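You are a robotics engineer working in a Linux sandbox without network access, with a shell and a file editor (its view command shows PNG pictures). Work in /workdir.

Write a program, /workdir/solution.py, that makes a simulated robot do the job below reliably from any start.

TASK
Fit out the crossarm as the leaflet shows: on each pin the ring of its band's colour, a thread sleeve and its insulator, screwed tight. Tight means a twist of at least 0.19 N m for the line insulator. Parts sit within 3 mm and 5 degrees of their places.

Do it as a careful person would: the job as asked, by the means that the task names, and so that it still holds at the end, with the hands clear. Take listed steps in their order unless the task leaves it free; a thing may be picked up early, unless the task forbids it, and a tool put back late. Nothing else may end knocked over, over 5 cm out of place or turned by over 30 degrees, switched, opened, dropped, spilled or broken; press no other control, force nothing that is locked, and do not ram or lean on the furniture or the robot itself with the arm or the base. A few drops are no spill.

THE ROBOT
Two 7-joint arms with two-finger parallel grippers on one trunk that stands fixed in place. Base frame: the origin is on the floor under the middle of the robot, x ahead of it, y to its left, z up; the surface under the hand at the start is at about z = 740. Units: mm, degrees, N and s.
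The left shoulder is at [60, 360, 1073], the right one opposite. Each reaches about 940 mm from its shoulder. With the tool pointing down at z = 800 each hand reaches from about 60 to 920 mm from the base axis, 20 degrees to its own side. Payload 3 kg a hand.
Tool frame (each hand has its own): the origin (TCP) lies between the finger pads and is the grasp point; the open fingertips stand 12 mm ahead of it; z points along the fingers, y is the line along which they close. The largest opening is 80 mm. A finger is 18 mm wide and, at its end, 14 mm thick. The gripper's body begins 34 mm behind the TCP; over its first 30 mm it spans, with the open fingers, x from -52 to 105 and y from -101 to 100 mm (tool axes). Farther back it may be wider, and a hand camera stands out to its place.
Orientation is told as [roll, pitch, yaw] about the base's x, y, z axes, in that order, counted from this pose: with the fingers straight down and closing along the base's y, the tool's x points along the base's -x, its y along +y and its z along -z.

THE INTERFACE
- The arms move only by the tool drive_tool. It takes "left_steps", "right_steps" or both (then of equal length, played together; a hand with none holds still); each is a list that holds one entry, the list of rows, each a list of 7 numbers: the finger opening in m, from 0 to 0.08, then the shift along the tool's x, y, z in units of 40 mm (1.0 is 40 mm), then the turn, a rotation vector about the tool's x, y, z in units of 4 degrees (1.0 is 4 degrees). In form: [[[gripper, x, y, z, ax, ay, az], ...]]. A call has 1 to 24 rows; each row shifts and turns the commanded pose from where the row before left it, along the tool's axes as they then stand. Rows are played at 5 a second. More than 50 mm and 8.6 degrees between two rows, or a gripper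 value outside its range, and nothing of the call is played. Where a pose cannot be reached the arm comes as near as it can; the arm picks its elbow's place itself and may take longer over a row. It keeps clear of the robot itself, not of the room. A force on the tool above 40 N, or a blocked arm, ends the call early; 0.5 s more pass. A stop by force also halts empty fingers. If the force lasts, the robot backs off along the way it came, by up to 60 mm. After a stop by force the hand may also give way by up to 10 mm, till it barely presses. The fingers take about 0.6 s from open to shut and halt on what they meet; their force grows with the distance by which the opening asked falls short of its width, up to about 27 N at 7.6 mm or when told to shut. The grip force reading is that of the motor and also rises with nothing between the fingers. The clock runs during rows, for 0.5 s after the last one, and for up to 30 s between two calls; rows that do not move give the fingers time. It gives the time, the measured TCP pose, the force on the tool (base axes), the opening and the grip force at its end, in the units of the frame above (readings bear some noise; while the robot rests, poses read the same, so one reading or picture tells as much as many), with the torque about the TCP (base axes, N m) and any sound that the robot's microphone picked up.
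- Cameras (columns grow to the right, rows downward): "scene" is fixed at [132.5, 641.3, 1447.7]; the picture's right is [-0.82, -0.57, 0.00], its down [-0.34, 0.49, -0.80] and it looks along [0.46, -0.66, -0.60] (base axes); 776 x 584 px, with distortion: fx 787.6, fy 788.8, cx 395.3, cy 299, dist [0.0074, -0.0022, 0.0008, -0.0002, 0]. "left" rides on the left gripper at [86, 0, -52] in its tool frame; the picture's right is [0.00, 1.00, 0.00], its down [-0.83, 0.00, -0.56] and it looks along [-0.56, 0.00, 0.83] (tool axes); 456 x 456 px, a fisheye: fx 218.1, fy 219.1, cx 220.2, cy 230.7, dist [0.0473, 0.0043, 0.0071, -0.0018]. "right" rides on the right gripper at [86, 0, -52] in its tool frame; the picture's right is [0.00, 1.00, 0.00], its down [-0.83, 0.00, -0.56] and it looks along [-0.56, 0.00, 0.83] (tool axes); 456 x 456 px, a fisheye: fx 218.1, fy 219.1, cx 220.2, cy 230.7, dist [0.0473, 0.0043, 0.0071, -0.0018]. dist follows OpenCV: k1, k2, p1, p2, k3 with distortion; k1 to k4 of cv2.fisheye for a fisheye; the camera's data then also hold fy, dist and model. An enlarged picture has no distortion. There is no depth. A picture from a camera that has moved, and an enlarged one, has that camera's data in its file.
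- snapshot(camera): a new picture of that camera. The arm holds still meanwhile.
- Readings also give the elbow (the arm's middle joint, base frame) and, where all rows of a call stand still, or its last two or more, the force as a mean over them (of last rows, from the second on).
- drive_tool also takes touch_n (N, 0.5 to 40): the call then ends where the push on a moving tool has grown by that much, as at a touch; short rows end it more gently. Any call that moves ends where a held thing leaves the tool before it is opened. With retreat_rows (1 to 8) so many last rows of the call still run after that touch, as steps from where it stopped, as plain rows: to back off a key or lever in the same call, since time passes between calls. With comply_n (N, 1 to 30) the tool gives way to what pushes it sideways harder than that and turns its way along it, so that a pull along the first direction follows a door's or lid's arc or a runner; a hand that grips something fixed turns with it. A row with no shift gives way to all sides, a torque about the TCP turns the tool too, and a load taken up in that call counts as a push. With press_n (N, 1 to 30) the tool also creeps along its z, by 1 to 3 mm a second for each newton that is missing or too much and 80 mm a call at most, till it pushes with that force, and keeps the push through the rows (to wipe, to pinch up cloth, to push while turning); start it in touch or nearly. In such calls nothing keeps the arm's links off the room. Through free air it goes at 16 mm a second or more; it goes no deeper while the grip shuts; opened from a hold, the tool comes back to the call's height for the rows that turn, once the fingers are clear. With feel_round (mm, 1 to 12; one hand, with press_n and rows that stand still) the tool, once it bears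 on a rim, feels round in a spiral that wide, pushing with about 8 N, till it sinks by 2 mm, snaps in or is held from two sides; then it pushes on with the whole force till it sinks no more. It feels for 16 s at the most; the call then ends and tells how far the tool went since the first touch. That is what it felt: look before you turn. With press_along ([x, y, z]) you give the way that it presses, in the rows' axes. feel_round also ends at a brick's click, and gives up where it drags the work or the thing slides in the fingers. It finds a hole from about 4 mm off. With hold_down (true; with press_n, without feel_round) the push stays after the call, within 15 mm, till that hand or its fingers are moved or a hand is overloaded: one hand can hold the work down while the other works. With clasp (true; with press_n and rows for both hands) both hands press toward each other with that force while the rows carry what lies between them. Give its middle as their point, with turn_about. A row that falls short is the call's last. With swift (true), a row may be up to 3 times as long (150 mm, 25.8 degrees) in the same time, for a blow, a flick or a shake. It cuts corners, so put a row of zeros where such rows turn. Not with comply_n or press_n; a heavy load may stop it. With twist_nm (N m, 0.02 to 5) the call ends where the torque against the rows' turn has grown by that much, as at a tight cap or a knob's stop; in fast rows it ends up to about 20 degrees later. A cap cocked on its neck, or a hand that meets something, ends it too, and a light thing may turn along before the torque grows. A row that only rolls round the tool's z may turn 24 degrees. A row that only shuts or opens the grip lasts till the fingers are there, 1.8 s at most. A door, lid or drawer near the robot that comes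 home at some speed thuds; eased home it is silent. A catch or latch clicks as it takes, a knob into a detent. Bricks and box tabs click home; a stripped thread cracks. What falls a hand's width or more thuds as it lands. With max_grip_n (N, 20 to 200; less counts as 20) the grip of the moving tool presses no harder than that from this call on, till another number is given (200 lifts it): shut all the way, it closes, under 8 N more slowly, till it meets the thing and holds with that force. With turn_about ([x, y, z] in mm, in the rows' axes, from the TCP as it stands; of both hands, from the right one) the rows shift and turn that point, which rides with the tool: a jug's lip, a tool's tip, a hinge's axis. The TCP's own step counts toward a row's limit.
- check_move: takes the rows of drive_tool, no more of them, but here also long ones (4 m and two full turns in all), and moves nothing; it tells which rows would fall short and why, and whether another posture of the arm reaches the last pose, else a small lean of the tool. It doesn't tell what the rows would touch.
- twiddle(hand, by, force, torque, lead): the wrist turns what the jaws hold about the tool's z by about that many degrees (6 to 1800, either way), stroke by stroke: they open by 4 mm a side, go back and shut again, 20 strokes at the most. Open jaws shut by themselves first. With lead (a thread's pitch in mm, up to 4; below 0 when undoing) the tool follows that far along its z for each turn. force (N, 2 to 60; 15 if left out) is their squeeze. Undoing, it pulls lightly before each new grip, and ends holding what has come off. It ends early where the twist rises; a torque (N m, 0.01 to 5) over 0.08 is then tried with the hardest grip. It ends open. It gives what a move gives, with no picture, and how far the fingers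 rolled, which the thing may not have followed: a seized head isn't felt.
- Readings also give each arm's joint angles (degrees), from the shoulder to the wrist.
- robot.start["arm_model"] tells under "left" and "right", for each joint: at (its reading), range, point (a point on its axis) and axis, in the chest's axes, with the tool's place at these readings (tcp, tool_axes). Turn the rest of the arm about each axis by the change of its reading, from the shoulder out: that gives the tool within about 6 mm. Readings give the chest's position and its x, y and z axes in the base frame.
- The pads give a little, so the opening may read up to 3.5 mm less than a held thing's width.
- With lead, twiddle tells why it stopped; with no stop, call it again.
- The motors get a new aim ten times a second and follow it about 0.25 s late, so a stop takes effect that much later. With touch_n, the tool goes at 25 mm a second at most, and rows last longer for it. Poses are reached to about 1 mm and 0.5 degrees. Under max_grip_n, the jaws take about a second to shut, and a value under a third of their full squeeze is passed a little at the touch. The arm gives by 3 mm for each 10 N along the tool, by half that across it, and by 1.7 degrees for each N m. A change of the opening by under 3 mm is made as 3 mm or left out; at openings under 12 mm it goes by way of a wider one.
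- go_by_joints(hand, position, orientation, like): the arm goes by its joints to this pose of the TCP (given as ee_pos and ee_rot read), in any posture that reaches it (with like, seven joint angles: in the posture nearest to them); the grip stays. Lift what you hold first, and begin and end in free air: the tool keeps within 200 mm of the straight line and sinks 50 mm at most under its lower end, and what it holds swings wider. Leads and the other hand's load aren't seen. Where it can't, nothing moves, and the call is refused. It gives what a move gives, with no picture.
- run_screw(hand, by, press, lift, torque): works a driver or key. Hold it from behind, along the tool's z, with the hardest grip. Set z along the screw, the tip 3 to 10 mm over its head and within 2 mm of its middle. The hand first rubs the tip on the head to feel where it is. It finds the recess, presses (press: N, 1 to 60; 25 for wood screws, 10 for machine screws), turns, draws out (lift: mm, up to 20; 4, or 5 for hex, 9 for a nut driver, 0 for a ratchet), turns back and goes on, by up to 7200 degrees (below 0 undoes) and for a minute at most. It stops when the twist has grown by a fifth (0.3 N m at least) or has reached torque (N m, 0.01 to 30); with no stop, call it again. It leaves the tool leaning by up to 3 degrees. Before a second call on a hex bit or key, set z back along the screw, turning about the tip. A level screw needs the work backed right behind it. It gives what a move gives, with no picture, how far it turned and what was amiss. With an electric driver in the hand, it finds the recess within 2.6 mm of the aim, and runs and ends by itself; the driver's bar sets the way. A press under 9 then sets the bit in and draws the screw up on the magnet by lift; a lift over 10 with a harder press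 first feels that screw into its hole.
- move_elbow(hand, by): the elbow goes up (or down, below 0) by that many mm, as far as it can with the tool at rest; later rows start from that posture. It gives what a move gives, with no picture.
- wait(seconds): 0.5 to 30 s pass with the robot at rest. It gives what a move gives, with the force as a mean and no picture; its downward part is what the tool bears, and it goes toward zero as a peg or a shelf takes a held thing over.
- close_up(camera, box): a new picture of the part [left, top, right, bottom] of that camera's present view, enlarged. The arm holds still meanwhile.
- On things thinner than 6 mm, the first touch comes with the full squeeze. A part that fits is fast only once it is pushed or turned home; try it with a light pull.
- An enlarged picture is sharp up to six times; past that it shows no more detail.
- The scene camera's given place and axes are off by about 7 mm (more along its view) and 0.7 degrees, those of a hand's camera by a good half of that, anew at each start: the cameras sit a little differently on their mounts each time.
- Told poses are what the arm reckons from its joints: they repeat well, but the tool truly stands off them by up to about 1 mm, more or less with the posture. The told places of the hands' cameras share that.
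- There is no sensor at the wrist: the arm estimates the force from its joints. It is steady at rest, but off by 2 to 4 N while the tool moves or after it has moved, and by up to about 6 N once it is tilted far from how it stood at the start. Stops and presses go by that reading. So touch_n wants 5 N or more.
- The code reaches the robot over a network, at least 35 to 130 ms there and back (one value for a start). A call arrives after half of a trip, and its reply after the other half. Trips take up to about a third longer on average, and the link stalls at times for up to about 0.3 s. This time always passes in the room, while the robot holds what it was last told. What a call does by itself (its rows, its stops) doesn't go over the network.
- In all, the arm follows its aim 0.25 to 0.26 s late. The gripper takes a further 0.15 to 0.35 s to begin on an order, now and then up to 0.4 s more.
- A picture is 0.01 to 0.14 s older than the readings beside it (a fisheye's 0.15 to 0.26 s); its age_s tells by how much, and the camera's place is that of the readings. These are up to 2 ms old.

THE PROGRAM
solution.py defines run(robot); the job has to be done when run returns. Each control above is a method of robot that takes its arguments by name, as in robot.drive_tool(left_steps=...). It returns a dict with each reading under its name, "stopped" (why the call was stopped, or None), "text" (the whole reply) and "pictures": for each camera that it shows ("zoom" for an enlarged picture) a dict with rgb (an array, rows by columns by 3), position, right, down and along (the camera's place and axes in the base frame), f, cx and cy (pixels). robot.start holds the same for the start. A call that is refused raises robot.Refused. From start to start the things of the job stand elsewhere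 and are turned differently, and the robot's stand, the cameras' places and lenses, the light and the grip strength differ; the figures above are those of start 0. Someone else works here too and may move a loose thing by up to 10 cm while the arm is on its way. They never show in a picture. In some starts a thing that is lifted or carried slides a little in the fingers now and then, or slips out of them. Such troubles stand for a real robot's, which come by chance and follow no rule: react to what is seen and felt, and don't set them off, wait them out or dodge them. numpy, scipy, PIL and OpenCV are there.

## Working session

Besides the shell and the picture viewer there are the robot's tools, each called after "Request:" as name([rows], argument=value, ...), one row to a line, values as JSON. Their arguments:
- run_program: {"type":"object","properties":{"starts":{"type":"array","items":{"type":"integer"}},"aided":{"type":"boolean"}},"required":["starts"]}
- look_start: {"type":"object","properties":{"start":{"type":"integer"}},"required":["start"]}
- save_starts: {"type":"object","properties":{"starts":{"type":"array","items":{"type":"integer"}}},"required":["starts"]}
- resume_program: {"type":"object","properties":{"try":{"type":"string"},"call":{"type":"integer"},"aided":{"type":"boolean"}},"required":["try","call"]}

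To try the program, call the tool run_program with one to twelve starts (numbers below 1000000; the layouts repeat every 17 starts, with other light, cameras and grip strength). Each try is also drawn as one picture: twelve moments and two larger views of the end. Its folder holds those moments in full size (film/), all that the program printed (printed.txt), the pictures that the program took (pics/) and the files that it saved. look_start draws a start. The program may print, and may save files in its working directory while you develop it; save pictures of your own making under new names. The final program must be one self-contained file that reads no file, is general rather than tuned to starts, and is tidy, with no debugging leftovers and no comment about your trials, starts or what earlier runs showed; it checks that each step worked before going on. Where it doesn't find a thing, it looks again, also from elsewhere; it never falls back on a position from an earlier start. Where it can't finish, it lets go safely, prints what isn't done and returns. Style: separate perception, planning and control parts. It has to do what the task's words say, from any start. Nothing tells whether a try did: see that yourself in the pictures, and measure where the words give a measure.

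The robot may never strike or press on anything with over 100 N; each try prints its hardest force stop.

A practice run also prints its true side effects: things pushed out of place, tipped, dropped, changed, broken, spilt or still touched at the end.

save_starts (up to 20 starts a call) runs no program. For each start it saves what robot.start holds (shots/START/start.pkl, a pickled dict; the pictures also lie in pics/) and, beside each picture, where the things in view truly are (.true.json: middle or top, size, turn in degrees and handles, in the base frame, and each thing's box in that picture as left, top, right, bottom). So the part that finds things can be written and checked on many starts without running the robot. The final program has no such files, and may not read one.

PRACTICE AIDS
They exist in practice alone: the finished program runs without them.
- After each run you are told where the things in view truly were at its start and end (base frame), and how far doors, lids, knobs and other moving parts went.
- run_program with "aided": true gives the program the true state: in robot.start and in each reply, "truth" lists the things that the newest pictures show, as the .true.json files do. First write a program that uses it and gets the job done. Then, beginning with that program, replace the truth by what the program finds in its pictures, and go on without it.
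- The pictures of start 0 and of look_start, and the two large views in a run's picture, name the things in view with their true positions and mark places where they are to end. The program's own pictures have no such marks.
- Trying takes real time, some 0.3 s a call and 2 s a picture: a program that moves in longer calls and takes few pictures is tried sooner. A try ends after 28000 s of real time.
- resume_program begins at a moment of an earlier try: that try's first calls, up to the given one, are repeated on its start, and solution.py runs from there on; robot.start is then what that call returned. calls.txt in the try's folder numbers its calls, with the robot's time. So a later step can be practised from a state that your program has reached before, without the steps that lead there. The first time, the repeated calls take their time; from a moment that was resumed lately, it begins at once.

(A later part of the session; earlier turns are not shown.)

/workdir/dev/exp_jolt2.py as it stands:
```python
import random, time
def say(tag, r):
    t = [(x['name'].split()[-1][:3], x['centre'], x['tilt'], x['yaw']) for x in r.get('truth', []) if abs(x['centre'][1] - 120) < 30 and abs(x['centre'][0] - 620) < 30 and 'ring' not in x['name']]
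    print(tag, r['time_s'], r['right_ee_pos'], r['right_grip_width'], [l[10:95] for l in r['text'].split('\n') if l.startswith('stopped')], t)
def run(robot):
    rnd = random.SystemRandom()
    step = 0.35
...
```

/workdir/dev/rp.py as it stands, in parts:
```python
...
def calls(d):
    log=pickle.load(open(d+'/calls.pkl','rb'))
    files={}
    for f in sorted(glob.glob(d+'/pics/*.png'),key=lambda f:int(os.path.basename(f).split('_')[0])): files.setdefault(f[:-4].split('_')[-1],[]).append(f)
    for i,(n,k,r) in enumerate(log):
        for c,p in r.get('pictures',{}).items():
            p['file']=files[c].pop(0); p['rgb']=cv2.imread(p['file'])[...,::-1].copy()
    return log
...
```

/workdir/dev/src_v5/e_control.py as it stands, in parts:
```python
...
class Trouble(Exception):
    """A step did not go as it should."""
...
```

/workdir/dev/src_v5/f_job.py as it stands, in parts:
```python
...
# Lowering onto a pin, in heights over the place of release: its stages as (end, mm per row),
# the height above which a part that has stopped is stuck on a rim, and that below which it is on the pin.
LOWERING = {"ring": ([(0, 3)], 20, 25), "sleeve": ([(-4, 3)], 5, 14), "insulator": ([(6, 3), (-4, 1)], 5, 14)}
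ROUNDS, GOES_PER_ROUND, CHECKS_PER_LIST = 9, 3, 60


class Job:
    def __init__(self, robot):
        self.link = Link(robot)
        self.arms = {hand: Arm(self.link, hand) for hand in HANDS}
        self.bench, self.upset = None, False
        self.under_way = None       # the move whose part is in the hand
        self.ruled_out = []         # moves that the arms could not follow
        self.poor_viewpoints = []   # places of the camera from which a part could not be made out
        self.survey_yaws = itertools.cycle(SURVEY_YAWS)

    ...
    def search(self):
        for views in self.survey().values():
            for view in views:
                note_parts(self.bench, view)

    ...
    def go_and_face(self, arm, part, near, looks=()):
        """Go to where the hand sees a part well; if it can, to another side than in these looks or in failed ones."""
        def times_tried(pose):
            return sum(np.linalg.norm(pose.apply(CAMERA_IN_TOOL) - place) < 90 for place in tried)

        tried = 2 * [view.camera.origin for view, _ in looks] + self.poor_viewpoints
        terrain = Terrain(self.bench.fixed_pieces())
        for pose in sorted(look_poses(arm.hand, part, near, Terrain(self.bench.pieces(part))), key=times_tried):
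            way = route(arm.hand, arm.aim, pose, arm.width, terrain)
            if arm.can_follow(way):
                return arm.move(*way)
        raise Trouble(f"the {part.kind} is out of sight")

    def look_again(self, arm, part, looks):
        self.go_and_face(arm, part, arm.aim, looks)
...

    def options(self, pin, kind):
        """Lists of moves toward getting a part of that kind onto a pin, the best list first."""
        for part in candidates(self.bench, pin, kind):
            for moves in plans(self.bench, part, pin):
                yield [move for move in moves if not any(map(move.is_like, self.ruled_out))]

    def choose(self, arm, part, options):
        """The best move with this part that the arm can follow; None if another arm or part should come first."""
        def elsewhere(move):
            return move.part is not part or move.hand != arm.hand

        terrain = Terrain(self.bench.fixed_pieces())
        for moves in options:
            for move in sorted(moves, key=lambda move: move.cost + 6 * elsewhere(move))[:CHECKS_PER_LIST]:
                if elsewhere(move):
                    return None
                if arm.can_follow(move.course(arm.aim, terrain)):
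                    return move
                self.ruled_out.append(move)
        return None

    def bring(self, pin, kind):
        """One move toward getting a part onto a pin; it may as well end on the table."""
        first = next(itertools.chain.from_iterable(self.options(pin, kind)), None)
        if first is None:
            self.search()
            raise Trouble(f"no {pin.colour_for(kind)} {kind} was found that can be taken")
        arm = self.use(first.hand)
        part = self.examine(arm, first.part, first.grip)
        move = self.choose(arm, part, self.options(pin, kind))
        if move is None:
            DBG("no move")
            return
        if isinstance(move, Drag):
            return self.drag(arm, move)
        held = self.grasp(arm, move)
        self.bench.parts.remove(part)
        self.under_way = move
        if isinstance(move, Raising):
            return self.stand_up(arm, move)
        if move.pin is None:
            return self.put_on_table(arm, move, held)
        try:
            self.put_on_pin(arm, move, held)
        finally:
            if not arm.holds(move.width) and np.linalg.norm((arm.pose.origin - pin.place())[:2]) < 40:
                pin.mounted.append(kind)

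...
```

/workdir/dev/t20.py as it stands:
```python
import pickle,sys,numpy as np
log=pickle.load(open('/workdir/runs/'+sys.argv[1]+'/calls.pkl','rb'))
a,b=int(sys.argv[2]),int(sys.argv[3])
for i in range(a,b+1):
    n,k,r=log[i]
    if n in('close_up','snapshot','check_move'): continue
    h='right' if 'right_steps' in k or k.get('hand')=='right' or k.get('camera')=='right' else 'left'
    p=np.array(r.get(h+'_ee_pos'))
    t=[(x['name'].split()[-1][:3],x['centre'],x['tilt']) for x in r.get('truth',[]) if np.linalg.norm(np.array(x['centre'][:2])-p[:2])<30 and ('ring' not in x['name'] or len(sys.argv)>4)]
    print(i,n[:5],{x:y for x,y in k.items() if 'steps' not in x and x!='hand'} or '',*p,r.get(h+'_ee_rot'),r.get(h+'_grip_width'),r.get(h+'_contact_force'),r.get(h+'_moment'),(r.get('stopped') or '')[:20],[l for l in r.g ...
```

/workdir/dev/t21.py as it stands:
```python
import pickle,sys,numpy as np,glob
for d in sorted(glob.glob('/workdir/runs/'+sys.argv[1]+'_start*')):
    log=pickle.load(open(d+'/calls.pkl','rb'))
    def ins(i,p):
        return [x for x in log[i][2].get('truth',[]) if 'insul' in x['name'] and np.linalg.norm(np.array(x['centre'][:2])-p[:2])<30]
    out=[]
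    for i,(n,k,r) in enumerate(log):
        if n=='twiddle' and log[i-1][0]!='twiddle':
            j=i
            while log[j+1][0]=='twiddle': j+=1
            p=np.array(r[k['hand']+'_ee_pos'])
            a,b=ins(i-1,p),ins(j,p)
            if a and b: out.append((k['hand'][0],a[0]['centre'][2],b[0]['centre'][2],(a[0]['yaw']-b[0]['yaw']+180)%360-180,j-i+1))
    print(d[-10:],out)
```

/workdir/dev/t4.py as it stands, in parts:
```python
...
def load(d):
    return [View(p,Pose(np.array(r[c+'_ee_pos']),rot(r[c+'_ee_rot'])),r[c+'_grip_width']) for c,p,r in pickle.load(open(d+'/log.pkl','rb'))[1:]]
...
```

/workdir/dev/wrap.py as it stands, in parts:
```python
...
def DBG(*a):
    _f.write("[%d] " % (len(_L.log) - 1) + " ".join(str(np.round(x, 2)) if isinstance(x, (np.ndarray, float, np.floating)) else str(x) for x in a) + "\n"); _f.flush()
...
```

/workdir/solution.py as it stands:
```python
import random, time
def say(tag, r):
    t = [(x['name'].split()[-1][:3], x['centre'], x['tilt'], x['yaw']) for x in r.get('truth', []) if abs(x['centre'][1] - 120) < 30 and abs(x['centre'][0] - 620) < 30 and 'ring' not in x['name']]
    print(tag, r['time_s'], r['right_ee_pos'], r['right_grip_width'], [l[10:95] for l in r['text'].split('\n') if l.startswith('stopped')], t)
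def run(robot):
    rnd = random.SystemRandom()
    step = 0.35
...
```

Request:
resume_program(try="048_start202", call=272, aided=true)

```text
start 202: the program ran to its end; ended at 514 s after 1 calls; force stops 0; side effects: arm insulator2 is still touched; picture: runs/060_start202/film.png
truly, at the start (base frame, mm): phase ring middle [536.0, 34.0, 748.0], turned -81.0 degrees; thread sleeve middle [464.0, 65.0, 755.0], turned 87.0 degrees; phase ring middle [448.0, 225.0, 748.0], turned 50.0 degrees; thread sleeve middle [545.0, 122.0, 755.0], turned 51.0 degrees; phase ring middle [541.0, -79.0, 748.0], turned 31.0 degrees; thread sleeve middle [489.0, -252.0, 755.0], turned -137.0 degrees; phase ring middle [684.0, 28.0, 748.0], turned -1.0 degrees; thread sleeve middle [514.0, -137.0, 755.0], turned -5.0 degrees; line insulator middle [691.0, 338.0, 782.0], turned 145.0 degrees; line insulator middle [749.0, -87.0, 782.0], turned 105.0 degrees; line insulator middle [740.0, -294.0, 782.0], turned -37.0 degrees; line insulator middle [720.0, 112.0, 782.0], turned -79.0 degrees
truly, at the end (base frame, mm): thread sleeve middle [621.0, 120.0, 867.0], turned 86.0 degrees; phase ring middle [620.0, 120.0, 806.0], turned 31.0 degrees; phase ring middle [620.0, -79.0, 806.0], turned 91.0 degrees; thread sleeve middle [620.0, -280.0, 867.0], turned -121.0 degrees; phase ring middle [620.0, -281.0, 806.0], turned 43.0 degrees; thread sleeve middle [620.0, -80.0, 867.0], turned 56.0 degrees; line insulator middle [620.0, 320.0, 866.0], turned 136.0 degrees; line insulator middle [621.0, 120.0, 879.0], turned 142.0 degrees; line insulator middle [740.0, -294.0, 782.0], turned -37.0 degrees; line insulator middle [720.0, 112.0, 782.0], turned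 -79.0 degrees; leaflet middle [914.0, 20.0, 873.0], turned -90.0 degrees
0.8 514.4 [620.8, 119.7, 904.0] 49.2 [' row 8 (right hand): the force on the tool changed by as much as was asked; the comma'] [('sle', [621.0, 120.0, 867.0], 0, 86.0), ('ins', [621.0, 120.0, 879.0], 1, 142.0)]
```

```bash
cd /workdir; sed -i 's/step = 0.8/step = 0.35/; s/\]\] \* 11\]/]] * 24]/' dev/exp_jolt2.py; cp dev/exp_jolt2.py solution.py; tail -2 solution.py
```

```text
    step = 0.35
    r = robot.drive_tool(right_steps=[[[0, 0, 0, step / 40, 0, 0, 0]] * 24], touch_n=6); say(step, r)
```

Request:
resume_program(try="048_start202", call=272, aided=true)

```text
start 202: the program ran to its end; ended at 516 s after 1 calls; force stops 1, the hardest at 430 N; side effects: arm insulator2 is still touched; picture: runs/061_start202/film.png
truly, at the start (base frame, mm): phase ring middle [536.0, 34.0, 748.0], turned -81.0 degrees; thread sleeve middle [464.0, 65.0, 755.0], turned 87.0 degrees; phase ring middle [448.0, 225.0, 748.0], turned 50.0 degrees; thread sleeve middle [545.0, 122.0, 755.0], turned 51.0 degrees; phase ring middle [541.0, -79.0, 748.0], turned 31.0 degrees; thread sleeve middle [489.0, -252.0, 755.0], turned -137.0 degrees; phase ring middle [684.0, 28.0, 748.0], turned -1.0 degrees; thread sleeve middle [514.0, -137.0, 755.0], turned -5.0 degrees; line insulator middle [691.0, 338.0, 782.0], turned 145.0 degrees; line insulator middle [749.0, -87.0, 782.0], turned 105.0 degrees; line insulator middle [740.0, -294.0, 782.0], turned -37.0 degrees; line insulator middle [720.0, 112.0, 782.0], turned -79.0 degrees
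truly, at the end (base frame, mm): thread sleeve middle [619.0, 120.0, 867.0], turned 89.0 degrees; phase ring middle [620.0, 120.0, 806.0], turned 31.0 degrees; phase ring middle [620.0, -79.0, 806.0], turned 91.0 degrees; thread sleeve middle [620.0, -280.0, 867.0], turned -121.0 degrees; phase ring middle [620.0, -281.0, 806.0], turned 43.0 degrees; thread sleeve middle [620.0, -80.0, 867.0], turned 56.0 degrees; line insulator middle [620.0, 320.0, 866.0], turned 136.0 degrees; line insulator middle [620.0, 120.0, 878.0], turned 154.0 degrees; line insulator middle [740.0, -294.0, 782.0], turned -37.0 degrees; line insulator middle [720.0, 112.0, 782.0], turned -79.0 degrees; leaflet middle [914.0, 20.0, 873.0], turned -90.0 degrees
0.35 516.4 [620.4, 123.9, 911.0] 49.6 [' row 18 (right hand): the force on the tool passed its limit at 430 N (the readings a'] [('sle', [619.0, 120.0, 867.0], 0, 89.0), ('ins', [620.0, 120.0, 878.0], 0, 154.0)]
```

```bash
cd /workdir; cat > dev/exp_jolt2.py <<'EOF'
import numpy as np
def say(tag, r):
    t = [(x['name'].split()[-1][:3], x['centre'], x['tilt'], x['yaw']) for x in r.get('truth', []) if abs(x['centre'][1] - 120) < 30 and abs(x['centre'][0] - 620) < 30 and 'ring' not in x['name']]
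    print(tag, r['time_s'], r['right_ee_pos'], r['right_grip_width'], r['right_contact_force'], [l[10:85] for l in r['text'].split('\n') if l.startswith('stopped')], t)
c, s = np.cos(np.radians(83.3)), np.sin(np.radians(83.3))
AX = np.array([[c, -s, 0], [s, c, 0], [0, 0, 1]]) @ np.diag([-1., 1, -1])
def row(d, opening=0, turn=(0, 0, 0)): return [opening, *[float(v) for v in np.array(d) @ AX / 40], *[t / 4 for t in turn]]
def run(robot):
    r = robot.drive_tool(right_steps=[[row([-1.2, 0, 0]), row([0, 0, 0])]]); say("shift", r)
    r = robot.drive_tool(right_steps=[[row([0, 0, -0.35])] * 24], touch_n=6); say("down", r)
EOF
cp dev/exp_jolt2.py solution.py
```

```text
(no output)
```

Request:
resume_program(try="048_start202", call=272, aided=true)

```text
start 202: the program ran to its end; ended at 518 s after 2 calls; force stops 0; side effects: arm insulator2 is still touched; picture: runs/062_start202/film.png
truly, at the start (base frame, mm): phase ring middle [536.0, 34.0, 748.0], turned -81.0 degrees; thread sleeve middle [464.0, 65.0, 755.0], turned 87.0 degrees; phase ring middle [448.0, 225.0, 748.0], turned 50.0 degrees; thread sleeve middle [545.0, 122.0, 755.0], turned 51.0 degrees; phase ring middle [541.0, -79.0, 748.0], turned 31.0 degrees; thread sleeve middle [489.0, -252.0, 755.0], turned -137.0 degrees; phase ring middle [684.0, 28.0, 748.0], turned -1.0 degrees; thread sleeve middle [514.0, -137.0, 755.0], turned -5.0 degrees; line insulator middle [691.0, 338.0, 782.0], turned 145.0 degrees; line insulator middle [749.0, -87.0, 782.0], turned 105.0 degrees; line insulator middle [740.0, -294.0, 782.0], turned -37.0 degrees; line insulator middle [720.0, 112.0, 782.0], turned -79.0 degrees
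truly, at the end (base frame, mm): thread sleeve middle [621.0, 120.0, 867.0], turned 86.0 degrees; phase ring middle [620.0, 120.0, 806.0], turned 31.0 degrees; phase ring middle [620.0, -79.0, 806.0], turned 91.0 degrees; thread sleeve middle [620.0, -280.0, 867.0], turned -121.0 degrees; phase ring middle [620.0, -281.0, 806.0], turned 43.0 degrees; thread sleeve middle [620.0, -80.0, 867.0], turned 56.0 degrees; line insulator middle [620.0, 320.0, 866.0], turned 136.0 degrees; line insulator middle [620.0, 120.0, 878.0], turned 143.0 degrees; line insulator middle [740.0, -294.0, 782.0], turned -37.0 degrees; line insulator middle [720.0, 112.0, 782.0], turned -79.0 degrees; leaflet middle [914.0, 20.0, 873.0], turned -90.0 degrees
shift 513.2 [620.0, 119.9, 908.4] 49.5 [-0.2, 0.1, -2.0] [] [('sle', [621.0, 120.0, 867.0], 0, 86.0), ('ins', [620.0, 120.0, 884.0], 1, 143.0)]
down 517.9 [620.0, 119.7, 902.4] 49.5 [1.9, 3.1, -4.3] [' row 21 (right hand): the force on the tool changed by as much as was asked'] [('sle', [621.0, 120.0, 867.0], 0, 86.0), ('ins', [620.0, 120.0, 878.0], 0, 143.0)]
```

```bash
cd /workdir; sed -i 's/row(\[-1.2, 0, 0\])/row([-2.6, 0, 0])/' dev/exp_jolt2.py; cp dev/exp_jolt2.py solution.py
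```

```text
(no output)
```

Request:
resume_program(try="048_start202", call=272, aided=true)

```text
start 202: the program ran to its end; ended at 518 s after 2 calls; force stops 0; side effects: arm insulator2 is still touched; picture: runs/063_start202/film.png
truly, at the start (base frame, mm): phase ring middle [536.0, 34.0, 748.0], turned -81.0 degrees; thread sleeve middle [464.0, 65.0, 755.0], turned 87.0 degrees; phase ring middle [448.0, 225.0, 748.0], turned 50.0 degrees; thread sleeve middle [545.0, 122.0, 755.0], turned 51.0 degrees; phase ring middle [541.0, -79.0, 748.0], turned 31.0 degrees; thread sleeve middle [489.0, -252.0, 755.0], turned -137.0 degrees; phase ring middle [684.0, 28.0, 748.0], turned -1.0 degrees; thread sleeve middle [514.0, -137.0, 755.0], turned -5.0 degrees; line insulator middle [691.0, 338.0, 782.0], turned 145.0 degrees; line insulator middle [749.0, -87.0, 782.0], turned 105.0 degrees; line insulator middle [740.0, -294.0, 782.0], turned -37.0 degrees; line insulator middle [720.0, 112.0, 782.0], turned -79.0 degrees
truly, at the end (base frame, mm): thread sleeve middle [619.0, 120.0, 867.0], turned 85.0 degrees; phase ring middle [620.0, 120.0, 806.0], turned 31.0 degrees; phase ring middle [620.0, -79.0, 806.0], turned 91.0 degrees; thread sleeve middle [620.0, -280.0, 867.0], turned -121.0 degrees; phase ring middle [620.0, -281.0, 806.0], turned 43.0 degrees; thread sleeve middle [620.0, -80.0, 867.0], turned 56.0 degrees; line insulator middle [620.0, 320.0, 866.0], turned 136.0 degrees; line insulator middle [620.0, 120.0, 878.0], turned 141.0 degrees; line insulator middle [740.0, -294.0, 782.0], turned -37.0 degrees; line insulator middle [720.0, 112.0, 782.0], turned -79.0 degrees; leaflet middle [914.0,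 20.0, 873.0], turned -90.0 degrees
shift 513.2 [618.3, 119.5, 908.9] 49.5 [0.2, 1.4, -3.1] [] [('sle', [620.0, 120.0, 867.0], 0, 85.0), ('ins', [619.0, 120.0, 884.0], 1, 143.0)]
down 517.5 [619.8, 119.2, 902.8] 49.0 [3.6, 0.1, -3.7] [' row 18 (right hand): the force on the tool changed by as much as was asked'] [('sle', [619.0, 120.0, 867.0], 0, 85.0), ('ins', [620.0, 120.0, 878.0], 0, 141.0)]
```

```bash
cd /workdir; sed -i 's/row(\[-2.6, 0, 0\])/row([-1.0, 1.8, 0])/' dev/exp_jolt2.py; cp dev/exp_jolt2.py solution.py
```

```text
(no output)
```

Request:
resume_program(try="048_start202", call=272, aided=true)

```text
start 202: the program ran to its end; ended at 518 s after 2 calls; force stops 0; side effects: arm insulator2 is still touched; picture: runs/064_start202/film.png
truly, at the start (base frame, mm): phase ring middle [536.0, 34.0, 748.0], turned -81.0 degrees; thread sleeve middle [464.0, 65.0, 755.0], turned 87.0 degrees; phase ring middle [448.0, 225.0, 748.0], turned 50.0 degrees; thread sleeve middle [545.0, 122.0, 755.0], turned 51.0 degrees; phase ring middle [541.0, -79.0, 748.0], turned 31.0 degrees; thread sleeve middle [489.0, -252.0, 755.0], turned -137.0 degrees; phase ring middle [684.0, 28.0, 748.0], turned -1.0 degrees; thread sleeve middle [514.0, -137.0, 755.0], turned -5.0 degrees; line insulator middle [691.0, 338.0, 782.0], turned 145.0 degrees; line insulator middle [749.0, -87.0, 782.0], turned 105.0 degrees; line insulator middle [740.0, -294.0, 782.0], turned -37.0 degrees; line insulator middle [720.0, 112.0, 782.0], turned -79.0 degrees
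truly, at the end (base frame, mm): thread sleeve middle [620.0, 120.0, 868.0], turned 85.0 degrees; phase ring middle [620.0, 120.0, 806.0], turned 31.0 degrees; phase ring middle [620.0, -79.0, 806.0], turned 91.0 degrees; thread sleeve middle [620.0, -280.0, 867.0], turned -121.0 degrees; phase ring middle [620.0, -281.0, 806.0], turned 43.0 degrees; thread sleeve middle [620.0, -80.0, 867.0], turned 56.0 degrees; line insulator middle [620.0, 320.0, 866.0], turned 136.0 degrees; line insulator middle [620.0, 121.0, 880.0], turned 143.0 degrees; line insulator middle [740.0, -294.0, 782.0], turned -37.0 degrees; line insulator middle [720.0, 112.0, 782.0], turned -79.0 degrees; leaflet middle [914.0, 20.0, 873.0], turned -90.0 degrees
shift 513.2 [619.5, 121.3, 908.5] 49.5 [0.6, 1.1, -4.0] [] [('sle', [620.0, 120.0, 867.0], 0, 85.0), ('ins', [620.0, 121.0, 884.0], 1, 143.0)]
down 517.7 [619.7, 121.3, 904.9] 49.5 [0.1, -0.8, -2.3] [' row 20 (right hand): the force on the tool changed by as much as was asked'] [('sle', [620.0, 120.0, 868.0], 1, 85.0), ('ins', [620.0, 121.0, 880.0], 0, 143.0)]
```

```bash
cd /workdir/dev; cat > t51.py <<'EOF'
import pickle,glob,sys,numpy as np,collections
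C=collections.Counter()
for d in sorted(glob.glob('/workdir/runs/0[234]*_*')):
    try: log=pickle.load(open(d+'/calls.pkl','rb'))
    except Exception: continue
    for i,(n,k,r) in enumerate(log[:-3]):
        if n!='drive_tool' or 'truth' not in r: continue
        h='right' if 'right_steps' in k else 'left'
        st=np.array(k[h+'_steps'][0]); p=log[i-1][2]
        if h+'_grip_width' not in p or 'truth' not in p: continue
        if st[0,0]>0.06 and abs(p[h+'_grip_width']-49.5)<2 and p[h+'_grasp_force']>15 and 895<r[h+'_ee_pos'][2]<915:
            def ins(r):
                t=[x for x in r['truth'] if 'insul' in x['name'] and np.linalg.norm(np.array(x['centre'][:2])-r[h+'_ee_pos'][:2])<25]
                return t[0]['centre'][2] if t else None
            C[ins(p),ins(r)]+=1
for k in sorted(C,key=str): print(k,C[k])
EOF
python3 t51.py
```

```text
(874.0, 874.0) 2
(878.0, 878.0) 331
(879.0, 878.0) 1
(880.0, 865.0) 1
(880.0, 878.0) 36
(881.0, 878.0) 4
(884.0, 878.0) 1
(889.0, 866.0) 1
(897.0, None) 1
(898.0, None) 1
(None, None) 8
```

```bash
cd /workdir/dev; cat > t52.py <<'EOF'
import pickle,glob,sys,numpy as np,collections
C=collections.Counter(); D=collections.Counter()
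for d in sorted(glob.glob('/workdir/runs/04[2479]_*')):
    try: log=pickle.load(open(d+'/calls.pkl','rb'))
    except Exception: continue
    for i,(n,k,r) in enumerate(log):
        if n!='drive_tool' or k.get('touch_n')!=6.0: continue
        h='right' if 'right_steps' in k else 'left'
        st=np.array(k[h+'_steps'][0])
        if st[0,0]==0 and abs(r[h+'_grip_width']-49.5)<2 and np.linalg.norm(st[0,1:4])*40<1.01:
            p=log[i-1][2]
            t=[x for x in p.get('truth',[]) if 'insul' in x['name'] and np.linalg.norm(np.array(x['centre'][:2])-r[h+'_ee_pos'][:2])<25]
            if t:
                total=np.linalg.norm(st[:,1:4].sum(0))*40
                C[t[0]['centre'][2]]+=1; D[round(t[0]['centre'][2]-878-(total-4))]+=1
print(sorted(C.items())); print('true minus believed',sorted(D.items()))
EOF
python3 t52.py; grep -h "drawn up" ../runs/*/debug.txt | head
```

```text
[(881.0, 1), (882.0, 14), (883.0, 36), (884.0, 51), (885.0, 2)]
true minus believed [(-2, 2), (-1, 52), (0, 50)]
[241] drawn up True 10.5
[280] drawn up True 0.1
[356] drawn up True 10.1
[350] drawn up 10.3
```

```bash
cd /workdir/dev; python3 - <<'EOF'
p='src/f_job.py'; s=open(p).read()
def rep(a,b):
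    global s
    assert s.count(a)==1,(a,s.count(a)); s=s.replace(a,b)
rep('''# the height above which a part that has stopped is stuck on a rim, and that below which it is on the pin.
LOWERING = {"ring": ([(0, 3)], 20, 25), "sleeve": ([(-4, 3)], 5, 14), "insulator": ([(6, 3), (-4, 1)], 5, 14)}
''','''# the height above which a part that has stopped is stuck on a rim, and that below which it is on the pin.
# An insulator is let go just short of its thread, which would jolt a hand that holds it as it takes.
LOWERING = {"ring": ([(0, 3)], 20, 25), "sleeve": ([(-4, 3)], 5, 14), "insulator": ([(9, 3), (4, 1)], 10, 14)}
''')
rep('''        self.poor_viewpoints = []   # places of the camera from which a part could not be made out
''','''        self.out_of_sight = []      # hands, each with a place that it could not get to look at
        self.poor_viewpoints = []   # places of the camera from which a part could not be made out
        self.gave_way = set()       # hands that have looked at a part and left it, since the last move
''')
rep('''                return arm.move(*way)
        raise Trouble(f"the {part.kind} is out of sight")
''','''                return arm.move(*way)
        self.out_of_sight.append((arm.hand, part.middle))
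        raise Trouble(f"the {part.kind} is out of the {arm.hand} hand's sight")
''')
rep('''    def options(self, pin, kind):
''','''    def is_open(self, move):
        """Whether nothing that was tried so far speaks against a move."""
        return not any(map(move.is_like, self.ruled_out)) and not any(
            hand == move.hand and np.linalg.norm(place - move.part.middle) < 20 for hand, place in self.out_of_sight)

    def options(self, pin, kind):
''')
rep('''                yield [move for move in moves if not any(map(move.is_like, self.ruled_out))]
''','''                yield list(filter(self.is_open, moves))
''')
rep('''        """The best move with this part that the arm can follow; None if another arm or part should come first."""
''','''        """The best move with this part that the arm can follow. Only once does it give way to another arm or part."""
''')
rep('''        for moves in options:
            for move in sorted(''','''        for moves in options:
            if arm.hand in self.gave_way:
                moves = itertools.filterfalse(elsewhere, moves)
            for move in sorted(''')
rep('''        if first is None:
            self.search()
''','''        if first is None:
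            self.ruled_out, self.out_of_sight = [], []
            self.search()
''')
open(p,'w').write(s)
EOF
grep -n "no move" -B4 -A6 src/f_job.py
```

```text
344-        arm = self.use(first.hand)
345-        part = self.examine(arm, first.part, first.grip)
346-        move = self.choose(arm, part, self.options(pin, kind))
347-        if move is None:
348:            DBG("no move")
349-            return
350-        if isinstance(move, Drag):
351-            return self.drag(arm, move)
352-        held = self.grasp(arm, move)
353-        self.bench.parts.remove(part)
354-        self.under_way = move
```

```bash
cd /workdir/dev; python3 - <<'EOF'
p='src/f_job.py'; s=open(p).read()
def rep(a,b):
    global s
    assert s.count(a)==1,(a,s.count(a)); s=s.replace(a,b)
rep('''            DBG("no move")
            return
''','''            DBG("no move")
            return self.gave_way.add(arm.hand)
        self.gave_way.clear()
''')
open(p,'w').write(s)
EOF
./build.sh; sed -i 's#0\[234\]\*_\*#%s_*#; s#glob.glob(\(.*\))):$#glob.glob(\1%sys.argv[1])):#' t51.py; head -4 t51.py
```

```text
import pickle,glob,sys,numpy as np,collections
C=collections.Counter()
for d in sorted(glob.glob('/workdir/runs/%s_*'%sys.argv[1])):
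    try: log=pickle.load(open(d+'/calls.pkl','rb'))
```

Request:
run_program(starts=[200,201,202,212,213,214], aided=true)

```text
start 200: the program ran to its end; ended at 989 s after 401 calls; force stops 0; side effects: none; picture: runs/065_start200/film.png
truly, at the start (base frame, mm): phase ring middle [729.0, -64.0, 748.0], turned -51.0 degrees; thread sleeve middle [497.0, 65.0, 755.0], turned -110.0 degrees; phase ring middle [536.0, 403.0, 748.0], turned 43.0 degrees; thread sleeve middle [788.0, -131.0, 755.0], turned -109.0 degrees; phase ring middle [579.0, 180.0, 748.0], turned 160.0 degrees; thread sleeve middle [560.0, 50.0, 755.0], turned 76.0 degrees; phase ring middle [743.0, 22.0, 748.0], turned 37.0 degrees; thread sleeve middle [541.0, 120.0, 755.0], turned -125.0 degrees; line insulator middle [776.0, 492.0, 782.0], turned 6.0 degrees; line insulator middle [379.0, -117.0, 782.0], turned 146.0 degrees; line insulator middle [817.0, -247.0, 782.0], turned 48.0 degrees; line insulator middle [727.0, 241.0, 782.0], turned -91.0 degrees
truly, at the end (base frame, mm): phase ring middle [621.0, 219.0, 806.0], turned 60.0 degrees; thread sleeve middle [620.0, -180.0, 867.0], turned -108.0 degrees; phase ring middle [620.0, 20.0, 806.0], turned -100.0 degrees; phase ring middle [620.0, -180.0, 806.0], turned -93.0 degrees; line insulator middle [620.0, 420.0, 866.0], turned 0.0 degrees; line insulator middle [620.0, 220.0, 866.0], turned -165.0 degrees; line insulator middle [620.0, 20.0, 866.0], turned 68.0 degrees; line insulator middle [620.0, -180.0, 866.0], turned 109.0 degrees
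setback: the fingers did not get the ring
setback: stopped in row 5 (left hand): the held thing left the tool
setback: stopped in row 5 (right hand): the held thing left the tool
done

start 201: the program ran to its end; ended at 944 s after 357 calls; force stops 0; side effects: none; picture: runs/065_start201/film.png
truly, at the start (base frame, mm): phase ring middle [491.0, -17.0, 748.0], turned -85.0 degrees; thread sleeve middle [617.0, 16.0, 755.0], turned -60.0 degrees; phase ring middle [651.0, 167.0, 748.0], turned -72.0 degrees; thread sleeve middle [405.0, 143.0, 755.0], turned 47.0 degrees; phase ring middle [524.0, 166.0, 748.0], turned 56.0 degrees; thread sleeve middle [533.0, 92.0, 755.0], turned -173.0 degrees; phase ring middle [450.0, -131.0, 748.0], turned 40.0 degrees; thread sleeve middle [684.0, 37.0, 755.0], turned -14.0 degrees; line insulator middle [725.0, 434.0, 782.0], turned -54.0 degrees; line insulator middle [680.0, -112.0, 782.0], turned -57.0 degrees; line insulator middle [840.0, -231.0, 782.0], turned -120.0 degrees; line insulator middle [441.0, 351.0, 782.0], turned 106.0 degrees
truly, at the end (base frame, mm): phase ring middle [571.0, 370.0, 806.0], turned -133.0 degrees; phase ring middle [570.0, 169.0, 806.0], turned 57.0 degrees; phase ring middle [570.0, -29.0, 806.0], turned 146.0 degrees; phase ring middle [569.0, -230.0, 806.0], turned 66.0 degrees; line insulator middle [570.0, 370.0, 866.0], turned -54.0 degrees; line insulator middle [570.0, 170.0, 866.0], turned -36.0 degrees; line insulator middle [570.0, -30.0, 866.0], turned -104.0 degrees; line insulator middle [570.0, -230.0, 866.0], turned 16.0 degrees
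setback: the fingers did not get the ring
setback: the insulator is out of the right hand's sight
done

start 202: the program ran to its end; ended at 867 s after 339 calls; force stops 0; side effects: none; picture: runs/065_start202/film.png
truly, at the start (base frame, mm): phase ring middle [536.0, 34.0, 748.0], turned -81.0 degrees; thread sleeve middle [464.0, 65.0, 755.0], turned 87.0 degrees; phase ring middle [448.0, 225.0, 748.0], turned 50.0 degrees; thread sleeve middle [545.0, 122.0, 755.0], turned 51.0 degrees; phase ring middle [541.0, -79.0, 748.0], turned 31.0 degrees; thread sleeve middle [489.0, -252.0, 755.0], turned -137.0 degrees; phase ring middle [684.0, 28.0, 748.0], turned -1.0 degrees; thread sleeve middle [514.0, -137.0, 755.0], turned -5.0 degrees; line insulator middle [691.0, 338.0, 782.0], turned 145.0 degrees; line insulator middle [749.0, -87.0, 782.0], turned 105.0 degrees; line insulator middle [740.0, -294.0, 782.0], turned -37.0 degrees; line insulator middle [720.0, 112.0, 782.0], turned -79.0 degrees
truly, at the end (base frame, mm): phase ring middle [620.0, 320.0, 806.0], turned -129.0 degrees; thread sleeve middle [620.0, 120.0, 867.0], turned 89.0 degrees; phase ring middle [620.0, 120.0, 806.0], turned 27.0 degrees; thread sleeve middle [620.0, 320.0, 867.0], turned 6.0 degrees; phase ring middle [619.0, -80.0, 806.0], turned 88.0 degrees; thread sleeve middle [620.0, -280.0, 867.0], turned -135.0 degrees; phase ring middle [620.0, -281.0, 806.0], turned 34.0 degrees; thread sleeve middle [620.0, -80.0, 867.0], turned 59.0 degrees; line insulator middle [620.0, 320.0, 866.0], turned 133.0 degrees; line insulator middle [620.0, 120.0, 866.0], turned 142.0 degrees; line insulator middle [620.0, -80.0, 866.0], turned -13.0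 degrees; line insulator middle [620.0, -280.0, 866.0], turned -52.0 degrees
done

start 212: the program ran to its end; ended at 918 s after 368 calls; force stops 0; side effects: none; picture: runs/065_start212/film.png
truly, at the start (base frame, mm): phase ring middle [688.0, 150.0, 748.0], turned -165.0 degrees; thread sleeve middle [581.0, 8.0, 755.0], turned -94.0 degrees; phase ring middle [474.0, 161.0, 748.0], turned -84.0 degrees; thread sleeve middle [391.0, -31.0, 755.0], turned -2.0 degrees; phase ring middle [565.0, 411.0, 748.0], turned -41.0 degrees; thread sleeve middle [552.0, -109.0, 755.0], turned -90.0 degrees; phase ring middle [406.0, 55.0, 748.0], turned 23.0 degrees; thread sleeve middle [560.0, 205.0, 755.0], turned 156.0 degrees; line insulator middle [782.0, 498.0, 782.0], turned -89.0 degrees; line insulator middle [715.0, 35.0, 782.0], turned 52.0 degrees; line insulator middle [420.0, -169.0, 782.0], turned 67.0 degrees; line insulator middle [714.0, 246.0, 782.0], turned 177.0 degrees
truly, at the end (base frame, mm): phase ring middle [620.0, 420.0, 806.0], turned -152.0 degrees; phase ring middle [621.0, 220.0, 806.0], turned -95.0 degrees; phase ring middle [620.0, 19.0, 806.0], turned -106.0 degrees; thread sleeve middle [620.0, -179.0, 867.0], turned -30.0 degrees; phase ring middle [620.0, -180.0, 806.0], turned -3.0 degrees; line insulator middle [620.0, 420.0, 866.0], turned -88.0 degrees; line insulator middle [620.0, 220.0, 866.0], turned 29.0 degrees; line insulator middle [620.0, 20.0, 866.0], turned 96.0 degrees; line insulator middle [620.0, -180.0, 866.0], turned 178.0 degrees
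done

start 213: the program ran to its end; ended at 917 s after 344 calls; force stops 0; side effects: none; picture: runs/065_start213/film.png
truly, at the start (base frame, mm): phase ring middle [491.0, -72.0, 748.0], turned -116.0 degrees; thread sleeve middle [752.0, -258.0, 755.0], turned 50.0 degrees; phase ring middle [805.0, -46.0, 748.0], turned 179.0 degrees; thread sleeve middle [610.0, -86.0, 755.0], turned 125.0 degrees; phase ring middle [632.0, 77.0, 748.0], turned 17.0 degrees; thread sleeve middle [566.0, -93.0, 755.0], turned 18.0 degrees; phase ring middle [612.0, -325.0, 748.0], turned 62.0 degrees; thread sleeve middle [711.0, -105.0, 755.0], turned 12.0 degrees; line insulator middle [834.0, 281.0, 782.0], turned -82.0 degrees; line insulator middle [787.0, -163.0, 782.0], turned -11.0 degrees; line insulator middle [737.0, -355.0, 782.0], turned 131.0 degrees; line insulator middle [747.0, 53.0, 782.0], turned 129.0 degrees
truly, at the end (base frame, mm): phase ring middle [670.0, 270.0, 806.0], turned -122.0 degrees; phase ring middle [670.0, 70.0, 806.0], turned 157.0 degrees; phase ring middle [670.0, -130.0, 806.0], turned 89.0 degrees; thread sleeve middle [670.0, 70.0, 867.0], turned -42.0 degrees; thread sleeve middle [670.0, -129.0, 867.0], turned 58.0 degrees; line insulator middle [670.0, 270.0, 866.0], turned -94.0 degrees; line insulator middle [670.0, 70.0, 866.0], turned 23.0 degrees; line insulator middle [670.0, -130.0, 866.0], turned 179.0 degrees; line insulator middle [670.0, -330.0, 866.0], turned 41.0 degrees
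done

start 214: the program ran to its end; ended at 925 s after 356 calls; force stops 0; side effects: none; picture: runs/065_start214/film.png
truly, at the start (base frame, mm): phase ring middle [501.0, -294.0, 748.0], turned 110.0 degrees; thread sleeve middle [696.0, -4.0, 755.0], turned -70.0 degrees; phase ring middle [653.0, 107.0, 748.0], turned -164.0 degrees; thread sleeve middle [522.0, 233.0, 755.0], turned 61.0 degrees; phase ring middle [680.0, -134.0, 748.0], turned -142.0 degrees; thread sleeve middle [532.0, 101.0, 755.0], turned -125.0 degrees; phase ring middle [450.0, 8.0, 748.0], turned -161.0 degrees; thread sleeve middle [680.0, -330.0, 755.0], turned 10.0 degrees; line insulator middle [442.0, 142.0, 782.0], turned -10.0 degrees; line insulator middle [690.0, -242.0, 782.0], turned 83.0 degrees; line insulator middle [804.0, -375.0, 782.0], turned 29.0 degrees; line insulator middle [704.0, 343.0, 782.0], turned -98.0 degrees
truly, at the end (base frame, mm): phase ring middle [570.0, 270.0, 806.0], turned -126.0 degrees; phase ring middle [571.0, 70.0, 806.0], turned 135.0 degrees; phase ring middle [570.0, -130.0, 806.0], turned 136.0 degrees; phase ring middle [570.0, -330.0, 806.0], turned 96.0 degrees; line insulator middle [570.0, 270.0, 866.0], turned 18.0 degrees; line insulator middle [570.0, 70.0, 866.0], turned 110.0 degrees; line insulator middle [570.0, -130.0, 866.0], turned 61.0 degrees; line insulator middle [570.0, -330.0, 866.0], turned 157.0 degrees
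setback: the fingers did not get the ring
done
```

```bash
cd /workdir/dev; python3 t51.py 065; grep -h "drawn up\|felt" ../runs/065*/debug.txt | cut -c1-100; python3 t21.py 065 | tail -8 | cut -c1-200
```

```text
(878.0, 878.0) 2
(881.0, 878.0) 8
(882.0, 865.0) 2
(882.0, 878.0) 12
(883.0, 878.0) 1
[164] felt sleeve -0.0 [-0.4  2.9  1.3]
[181] felt sleeve -0.28 [ 0.3 -0.4 -0.3]
[191] felt sleeve -0.2 [ 0.3  0.6 -0.3]
[170] felt sleeve -0.19 [-0.2  1.2  2.5]
[308] drawn up 9.7
[307] drawn up 10.5
5_start200 [('l', 878.0, 866.0, -2.0, 1), ('l', 878.0, 866.0, -1.0, 1), ('l', 878.0, 866.0, -50.0, 1), ('l', 866.0, 866.0, 48.0, 1), ('r', 878.0, 866.0, -28.0, 1), ('r', 866.0, 866.0, 25.0, 1)]
5_start201 [('l', 878.0, 866.0, -30.0, 1), ('l', 866.0, 866.0, 26.0, 1), ('l', 878.0, 866.0, 0.0, 1), ('l', 866.0, 866.0, -2.0, 1), ('r', 878.0, 866.0, -38.0, 1), ('r', 866.0, 866.0, 35.0, 1), ('r', 8
5_start202 [('l', 878.0, 866.0, 0.0, 1), ('l', 866.0, 866.0, 0.0, 1), ('l', 878.0, 866.0, 0.0, 1), ('l', 866.0, 866.0, -3.0, 1), ('r', 878.0, 866.0, -40.0, 1), ('r', 866.0, 866.0, 39.0, 1), ('r', 878.
5_start212 [('l', 878.0, 866.0, -2.0, 1), ('l', 878.0, 866.0, 0.0, 1), ('l', 866.0, 866.0, -1.0, 1), ('l', 878.0, 866.0, -9.0, 1), ('l', 866.0, 866.0, 7.0, 1), ('r', 878.0, 866.0, -29.0, 1), ('r', 866
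5_start213 [('l', 878.0, 866.0, -1.0, 1), ('l', 866.0, 866.0, -2.0, 1), ('l', 878.0, 866.0, -9.0, 1), ('l', 866.0, 866.0, 8.0, 1), ('r', 878.0, 866.0, -10.0, 1), ('r', 866.0, 866.0, 7.0, 1), ('r', 878
5_start214 [('l', 878.0, 866.0, -39.0, 1), ('l', 866.0, 866.0, 37.0, 1), ('l', 878.0, 866.0, -1.0, 1), ('l', 866.0, 866.0, -2.0, 1), ('r', 878.0, 866.0, -39.0, 1), ('r', 866.0, 866.0, 36.0, 1), ('r', 
```

```bash
cd /workdir/dev; grep "drawn up" ../runs/065*/debug.txt; d=$(grep -l "drawn up" ../runs/065*/debug.txt | head -1 | cut -d/ -f3); n=$(grep "drawn up" ../runs/$d/debug.txt | head -1 | tr -d '[' | cut -d']' -f1); python3 t20.py $d $((n-2)) $n | cut -c1-250
```

```text
../runs/065_start213/debug.txt:[308] drawn up 9.7
../runs/065_start214/debug.txt:[307] drawn up 10.5
306 drive {'touch_n': 8.0} 670.3 -130.9 889.4 [-0.2, 0.1, 65.6] 72.9 [-0.4, -0.6, 0.9] [-0.01, -0.08, 0.17]   [('sle', [670.0, -129.0, 867.0], 0), ('ins', [671.0, -130.0, 865.0], 0)]
307 drive  669.9 -131.4 890.1 [-0.2, 0.1, 65.6] 50.0 [0.0, 0.1, 0.5] [0.0, 0.08, 0.1]   [('sle', [670.0, -129.0, 867.0], 0), ('ins', [671.0, -130.0, 866.0], 0)]
308 drive {'touch_n': 8.0} 669.9 -131.3 899.7 [-0.2, 0.1, 65.6] 50.0 [-0.6, -0.3, -3.1] [0.14, 0.17, 0.05] stopped in row 6 (ri  [('sle', [670.0, -129.0, 867.0], 0), ('ins', [670.0, -130.0, 878.0], 0)]
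```

```bash
cd /workdir; cat > dev/exp_jolt3.py <<'EOF'
import numpy as np, random
def say(tag, r):
    t = [(x['name'].split()[-1][:3], x['centre'], x['tilt']) for x in r.get('truth', []) if abs(x['centre'][1] + 130) < 30 and abs(x['centre'][0] - 670) < 30 and 'ring' not in x['name']]
    print(tag, r['right_ee_pos'], r['right_grip_width'], r['right_contact_force'], [l[10:85] for l in r['text'].split('\n') if l.startswith('stopped')], t)
c, s = np.cos(np.radians(65.6)), np.sin(np.radians(65.6))
AX = np.array([[c, -s, 0], [s, c, 0], [0, 0, 1]]) @ np.diag([-1., 1, -1])
def row(d): return [0, *[float(v) for v in np.array(d) @ AX / 40], 0, 0, 0]
def run(robot):
    rnd = random.SystemRandom(); a = rnd.uniform(0, 6.28)
    r = robot.drive_tool(right_steps=[[row([2 * np.cos(a), 2 * np.sin(a), 0]), row([0, 0, 0])]]); say(round(np.degrees(a)), r)
    step = rnd.choice([0.55, 2])
    r = robot.drive_tool(right_steps=[[row([0, 0, step])] * round(13 / step)], touch_n=8); say(step, r)
EOF
cp dev/exp_jolt3.py solution.py
```

```text
(no output)
```

Request:
resume_program(try="065_start213", call=307, aided=true)

```text
start 213: the program ran to its end; ended at 697 s after 2 calls; force stops 0; side effects: arm insulator3 is still touched; picture: runs/066_start213/film.png
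truly, at the start (base frame, mm): phase ring middle [491.0, -72.0, 748.0], turned -116.0 degrees; thread sleeve middle [752.0, -258.0, 755.0], turned 50.0 degrees; phase ring middle [805.0, -46.0, 748.0], turned 179.0 degrees; thread sleeve middle [610.0, -86.0, 755.0], turned 125.0 degrees; phase ring middle [632.0, 77.0, 748.0], turned 17.0 degrees; thread sleeve middle [566.0, -93.0, 755.0], turned 18.0 degrees; phase ring middle [612.0, -325.0, 748.0], turned 62.0 degrees; thread sleeve middle [711.0, -105.0, 755.0], turned 12.0 degrees; line insulator middle [834.0, 281.0, 782.0], turned -82.0 degrees; line insulator middle [787.0, -163.0, 782.0], turned -11.0 degrees; line insulator middle [737.0, -355.0, 782.0], turned 131.0 degrees; line insulator middle [747.0, 53.0, 782.0], turned 129.0 degrees
truly, at the end (base frame, mm): phase ring middle [670.0, 270.0, 806.0], turned -122.0 degrees; thread sleeve middle [670.0, -330.0, 867.0], turned 169.0 degrees; thread sleeve middle [670.0, 270.0, 867.0], turned 65.0 degrees; phase ring middle [670.0, -130.0, 806.0], turned 89.0 degrees; thread sleeve middle [670.0, 70.0, 867.0], turned -42.0 degrees; phase ring middle [671.0, -330.0, 806.0], turned 93.0 degrees; line insulator middle [670.0, 270.0, 866.0], turned -94.0 degrees; line insulator middle [670.0, 70.0, 866.0], turned 23.0 degrees; line insulator middle [670.0, -130.0, 878.0], turned 175.0 degrees; line insulator middle [371.0, 0.0, 782.0], turned 84.0 degrees; leaflet middle [968.0, -40.0, 873.0], turned -90.0 degrees
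36 [671.0, -130.5, 889.8] 50.0 [-2.6, -1.9, 1.1] [] [('sle', [671.0, -130.0, 868.0], 0), ('ins', [672.0, -129.0, 866.0], 0)]
2 [670.3, -130.0, 899.4] 50.0 [-6.0, -2.3, 1.0] [' row 6 (right hand): the force on the tool changed by as much as was asked;'] [('sle', [670.0, -129.0, 867.0], 0), ('ins', [670.0, -130.0, 878.0], 0)]
```

Request:
resume_program(try="065_start213", call=307, aided=true)

```text
start 213: the program ran to its end; ended at 696 s after 2 calls; force stops 1, the hardest at 70 N; side effects: arm insulator3 is still touched; picture: runs/067_start213/film.png
truly, at the start (base frame, mm): phase ring middle [491.0, -72.0, 748.0], turned -116.0 degrees; thread sleeve middle [752.0, -258.0, 755.0], turned 50.0 degrees; phase ring middle [805.0, -46.0, 748.0], turned 179.0 degrees; thread sleeve middle [610.0, -86.0, 755.0], turned 125.0 degrees; phase ring middle [632.0, 77.0, 748.0], turned 17.0 degrees; thread sleeve middle [566.0, -93.0, 755.0], turned 18.0 degrees; phase ring middle [612.0, -325.0, 748.0], turned 62.0 degrees; thread sleeve middle [711.0, -105.0, 755.0], turned 12.0 degrees; line insulator middle [834.0, 281.0, 782.0], turned -82.0 degrees; line insulator middle [787.0, -163.0, 782.0], turned -11.0 degrees; line insulator middle [737.0, -355.0, 782.0], turned 131.0 degrees; line insulator middle [747.0, 53.0, 782.0], turned 129.0 degrees
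truly, at the end (base frame, mm): phase ring middle [670.0, 70.0, 806.0], turned 157.0 degrees; phase ring middle [670.0, -130.0, 806.0], turned 89.0 degrees; phase ring middle [671.0, -330.0, 806.0], turned 93.0 degrees; line insulator middle [670.0, 270.0, 866.0], turned -94.0 degrees; line insulator middle [670.0, 70.0, 866.0], turned 23.0 degrees; line insulator middle [670.0, -130.0, 878.0], turned 175.0 degrees; line insulator middle [371.0, 0.0, 782.0], turned 84.0 degrees; leaflet middle [968.0, -40.0, 873.0], turned -90.0 degrees
343 [671.2, -131.3, 889.8] 50.0 [-2.6, -1.3, 1.1] [] [('ins', [672.0, -130.0, 866.0], 0)]
2 [670.1, -130.3, 899.3] 50.0 [-1.9, -1.0, -0.6] [' row 6 (right hand): the force on the tool passed its limit at 70 N (the re'] [('ins', [670.0, -130.0, 878.0], 0)]
```

Request:
resume_program(try="065_start213", call=307, aided=true)

```text
start 213: the program ran to its end; ended at 696 s after 2 calls; force stops 1, the hardest at 44 N; side effects: arm insulator3 is still touched; picture: runs/068_start213/film.png
truly, at the start (base frame, mm): phase ring middle [491.0, -72.0, 748.0], turned -116.0 degrees; thread sleeve middle [752.0, -258.0, 755.0], turned 50.0 degrees; phase ring middle [805.0, -46.0, 748.0], turned 179.0 degrees; thread sleeve middle [610.0, -86.0, 755.0], turned 125.0 degrees; phase ring middle [632.0, 77.0, 748.0], turned 17.0 degrees; thread sleeve middle [566.0, -93.0, 755.0], turned 18.0 degrees; phase ring middle [612.0, -325.0, 748.0], turned 62.0 degrees; thread sleeve middle [711.0, -105.0, 755.0], turned 12.0 degrees; line insulator middle [834.0, 281.0, 782.0], turned -82.0 degrees; line insulator middle [787.0, -163.0, 782.0], turned -11.0 degrees; line insulator middle [737.0, -355.0, 782.0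], turned 131.0 degrees; line insulator middle [747.0, 53.0, 782.0], turned 129.0 degrees
truly, at the end (base frame, mm): phase ring middle [670.0, 70.0, 806.0], turned 157.0 degrees; phase ring middle [670.0, -130.0, 806.0], turned 89.0 degrees; phase ring middle [671.0, -330.0, 806.0], turned 93.0 degrees; line insulator middle [670.0, 270.0, 866.0], turned -94.0 degrees; line insulator middle [670.0, 70.0, 866.0], turned 23.0 degrees; line insulator middle [670.0, -130.0, 878.0], turned 177.0 degrees; line insulator middle [371.0, 0.0, 782.0], turned 84.0 degrees; leaflet middle [968.0, -40.0, 873.0], turned -90.0 degrees
96 [669.6, -129.7, 889.9] 50.0 [-0.2, -1.7, 0.8] [] [('ins', [670.0, -128.0, 866.0], 0)]
2 [670.0, -130.4, 899.6] 50.0 [-0.3, -1.3, -0.9] [' row 6 (right hand): the force on the tool passed its limit at 44 N (the re'] [('ins', [670.0, -130.0, 878.0], 0)]
```

Request:
resume_program(try="065_start213", call=307, aided=true)

```text
start 213: the program ran to its end; ended at 698 s after 2 calls; force stops 0; side effects: arm insulator3 is still touched; picture: runs/069_start213/film.png
truly, at the start (base frame, mm): phase ring middle [491.0, -72.0, 748.0], turned -116.0 degrees; thread sleeve middle [752.0, -258.0, 755.0], turned 50.0 degrees; phase ring middle [805.0, -46.0, 748.0], turned 179.0 degrees; thread sleeve middle [610.0, -86.0, 755.0], turned 125.0 degrees; phase ring middle [632.0, 77.0, 748.0], turned 17.0 degrees; thread sleeve middle [566.0, -93.0, 755.0], turned 18.0 degrees; phase ring middle [612.0, -325.0, 748.0], turned 62.0 degrees; thread sleeve middle [711.0, -105.0, 755.0], turned 12.0 degrees; line insulator middle [834.0, 281.0, 782.0], turned -82.0 degrees; line insulator middle [787.0, -163.0, 782.0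], turned -11.0 degrees; line insulator middle [737.0, -355.0, 782.0], turned 131.0 degrees; line insulator middle [747.0, 53.0, 782.0], turned 129.0 degrees
truly, at the end (base frame, mm): phase ring middle [670.0, 70.0, 806.0], turned 157.0 degrees; phase ring middle [670.0, -130.0, 806.0], turned 89.0 degrees; phase ring middle [671.0, -330.0, 806.0], turned 93.0 degrees; line insulator middle [670.0, 270.0, 866.0], turned -94.0 degrees; line insulator middle [670.0, 70.0, 866.0], turned 23.0 degrees; line insulator middle [670.0, -130.0, 878.0], turned 176.0 degrees; line insulator middle [371.0, 0.0, 782.0], turned 84.0 degrees; leaflet middle [968.0, -40.0, 873.0], turned -90.0 degrees
330 [671.3, -131.7, 890.0] 50.0 [-2.7, -0.1, 1.1] [] [('ins', [672.0, -130.0, 866.0], 0)]
0.55 [670.0, -130.6, 899.2] 50.0 [-5.5, -0.2, 0.4] [' row 14 (right hand): the force on the tool changed by as much as was asked'] [('ins', [670.0, -130.0, 878.0], 0)]
```

```bash
cd /workdir; sed -i 's/a = rnd.uniform(0, 6.28)/a = np.radians(343)/; s/step = rnd.choice(\[0.55, 2\])/step = 2/; s/row(\[0, 0, 0\])\]\]); say/row([0, 0, 0])]], max_grip_n=20); say/; s/r\[.right_grip_width.\], /r["right_grip_width"], r["right_grasp_force"], /' dev/exp_jolt3.py; sed -i 's/^def run(robot):/def run(robot):\n    say("start", robot.start)/' dev/exp_jolt3.py; cp dev/exp_jolt3.py solution.py
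```

```text
(no output)
```

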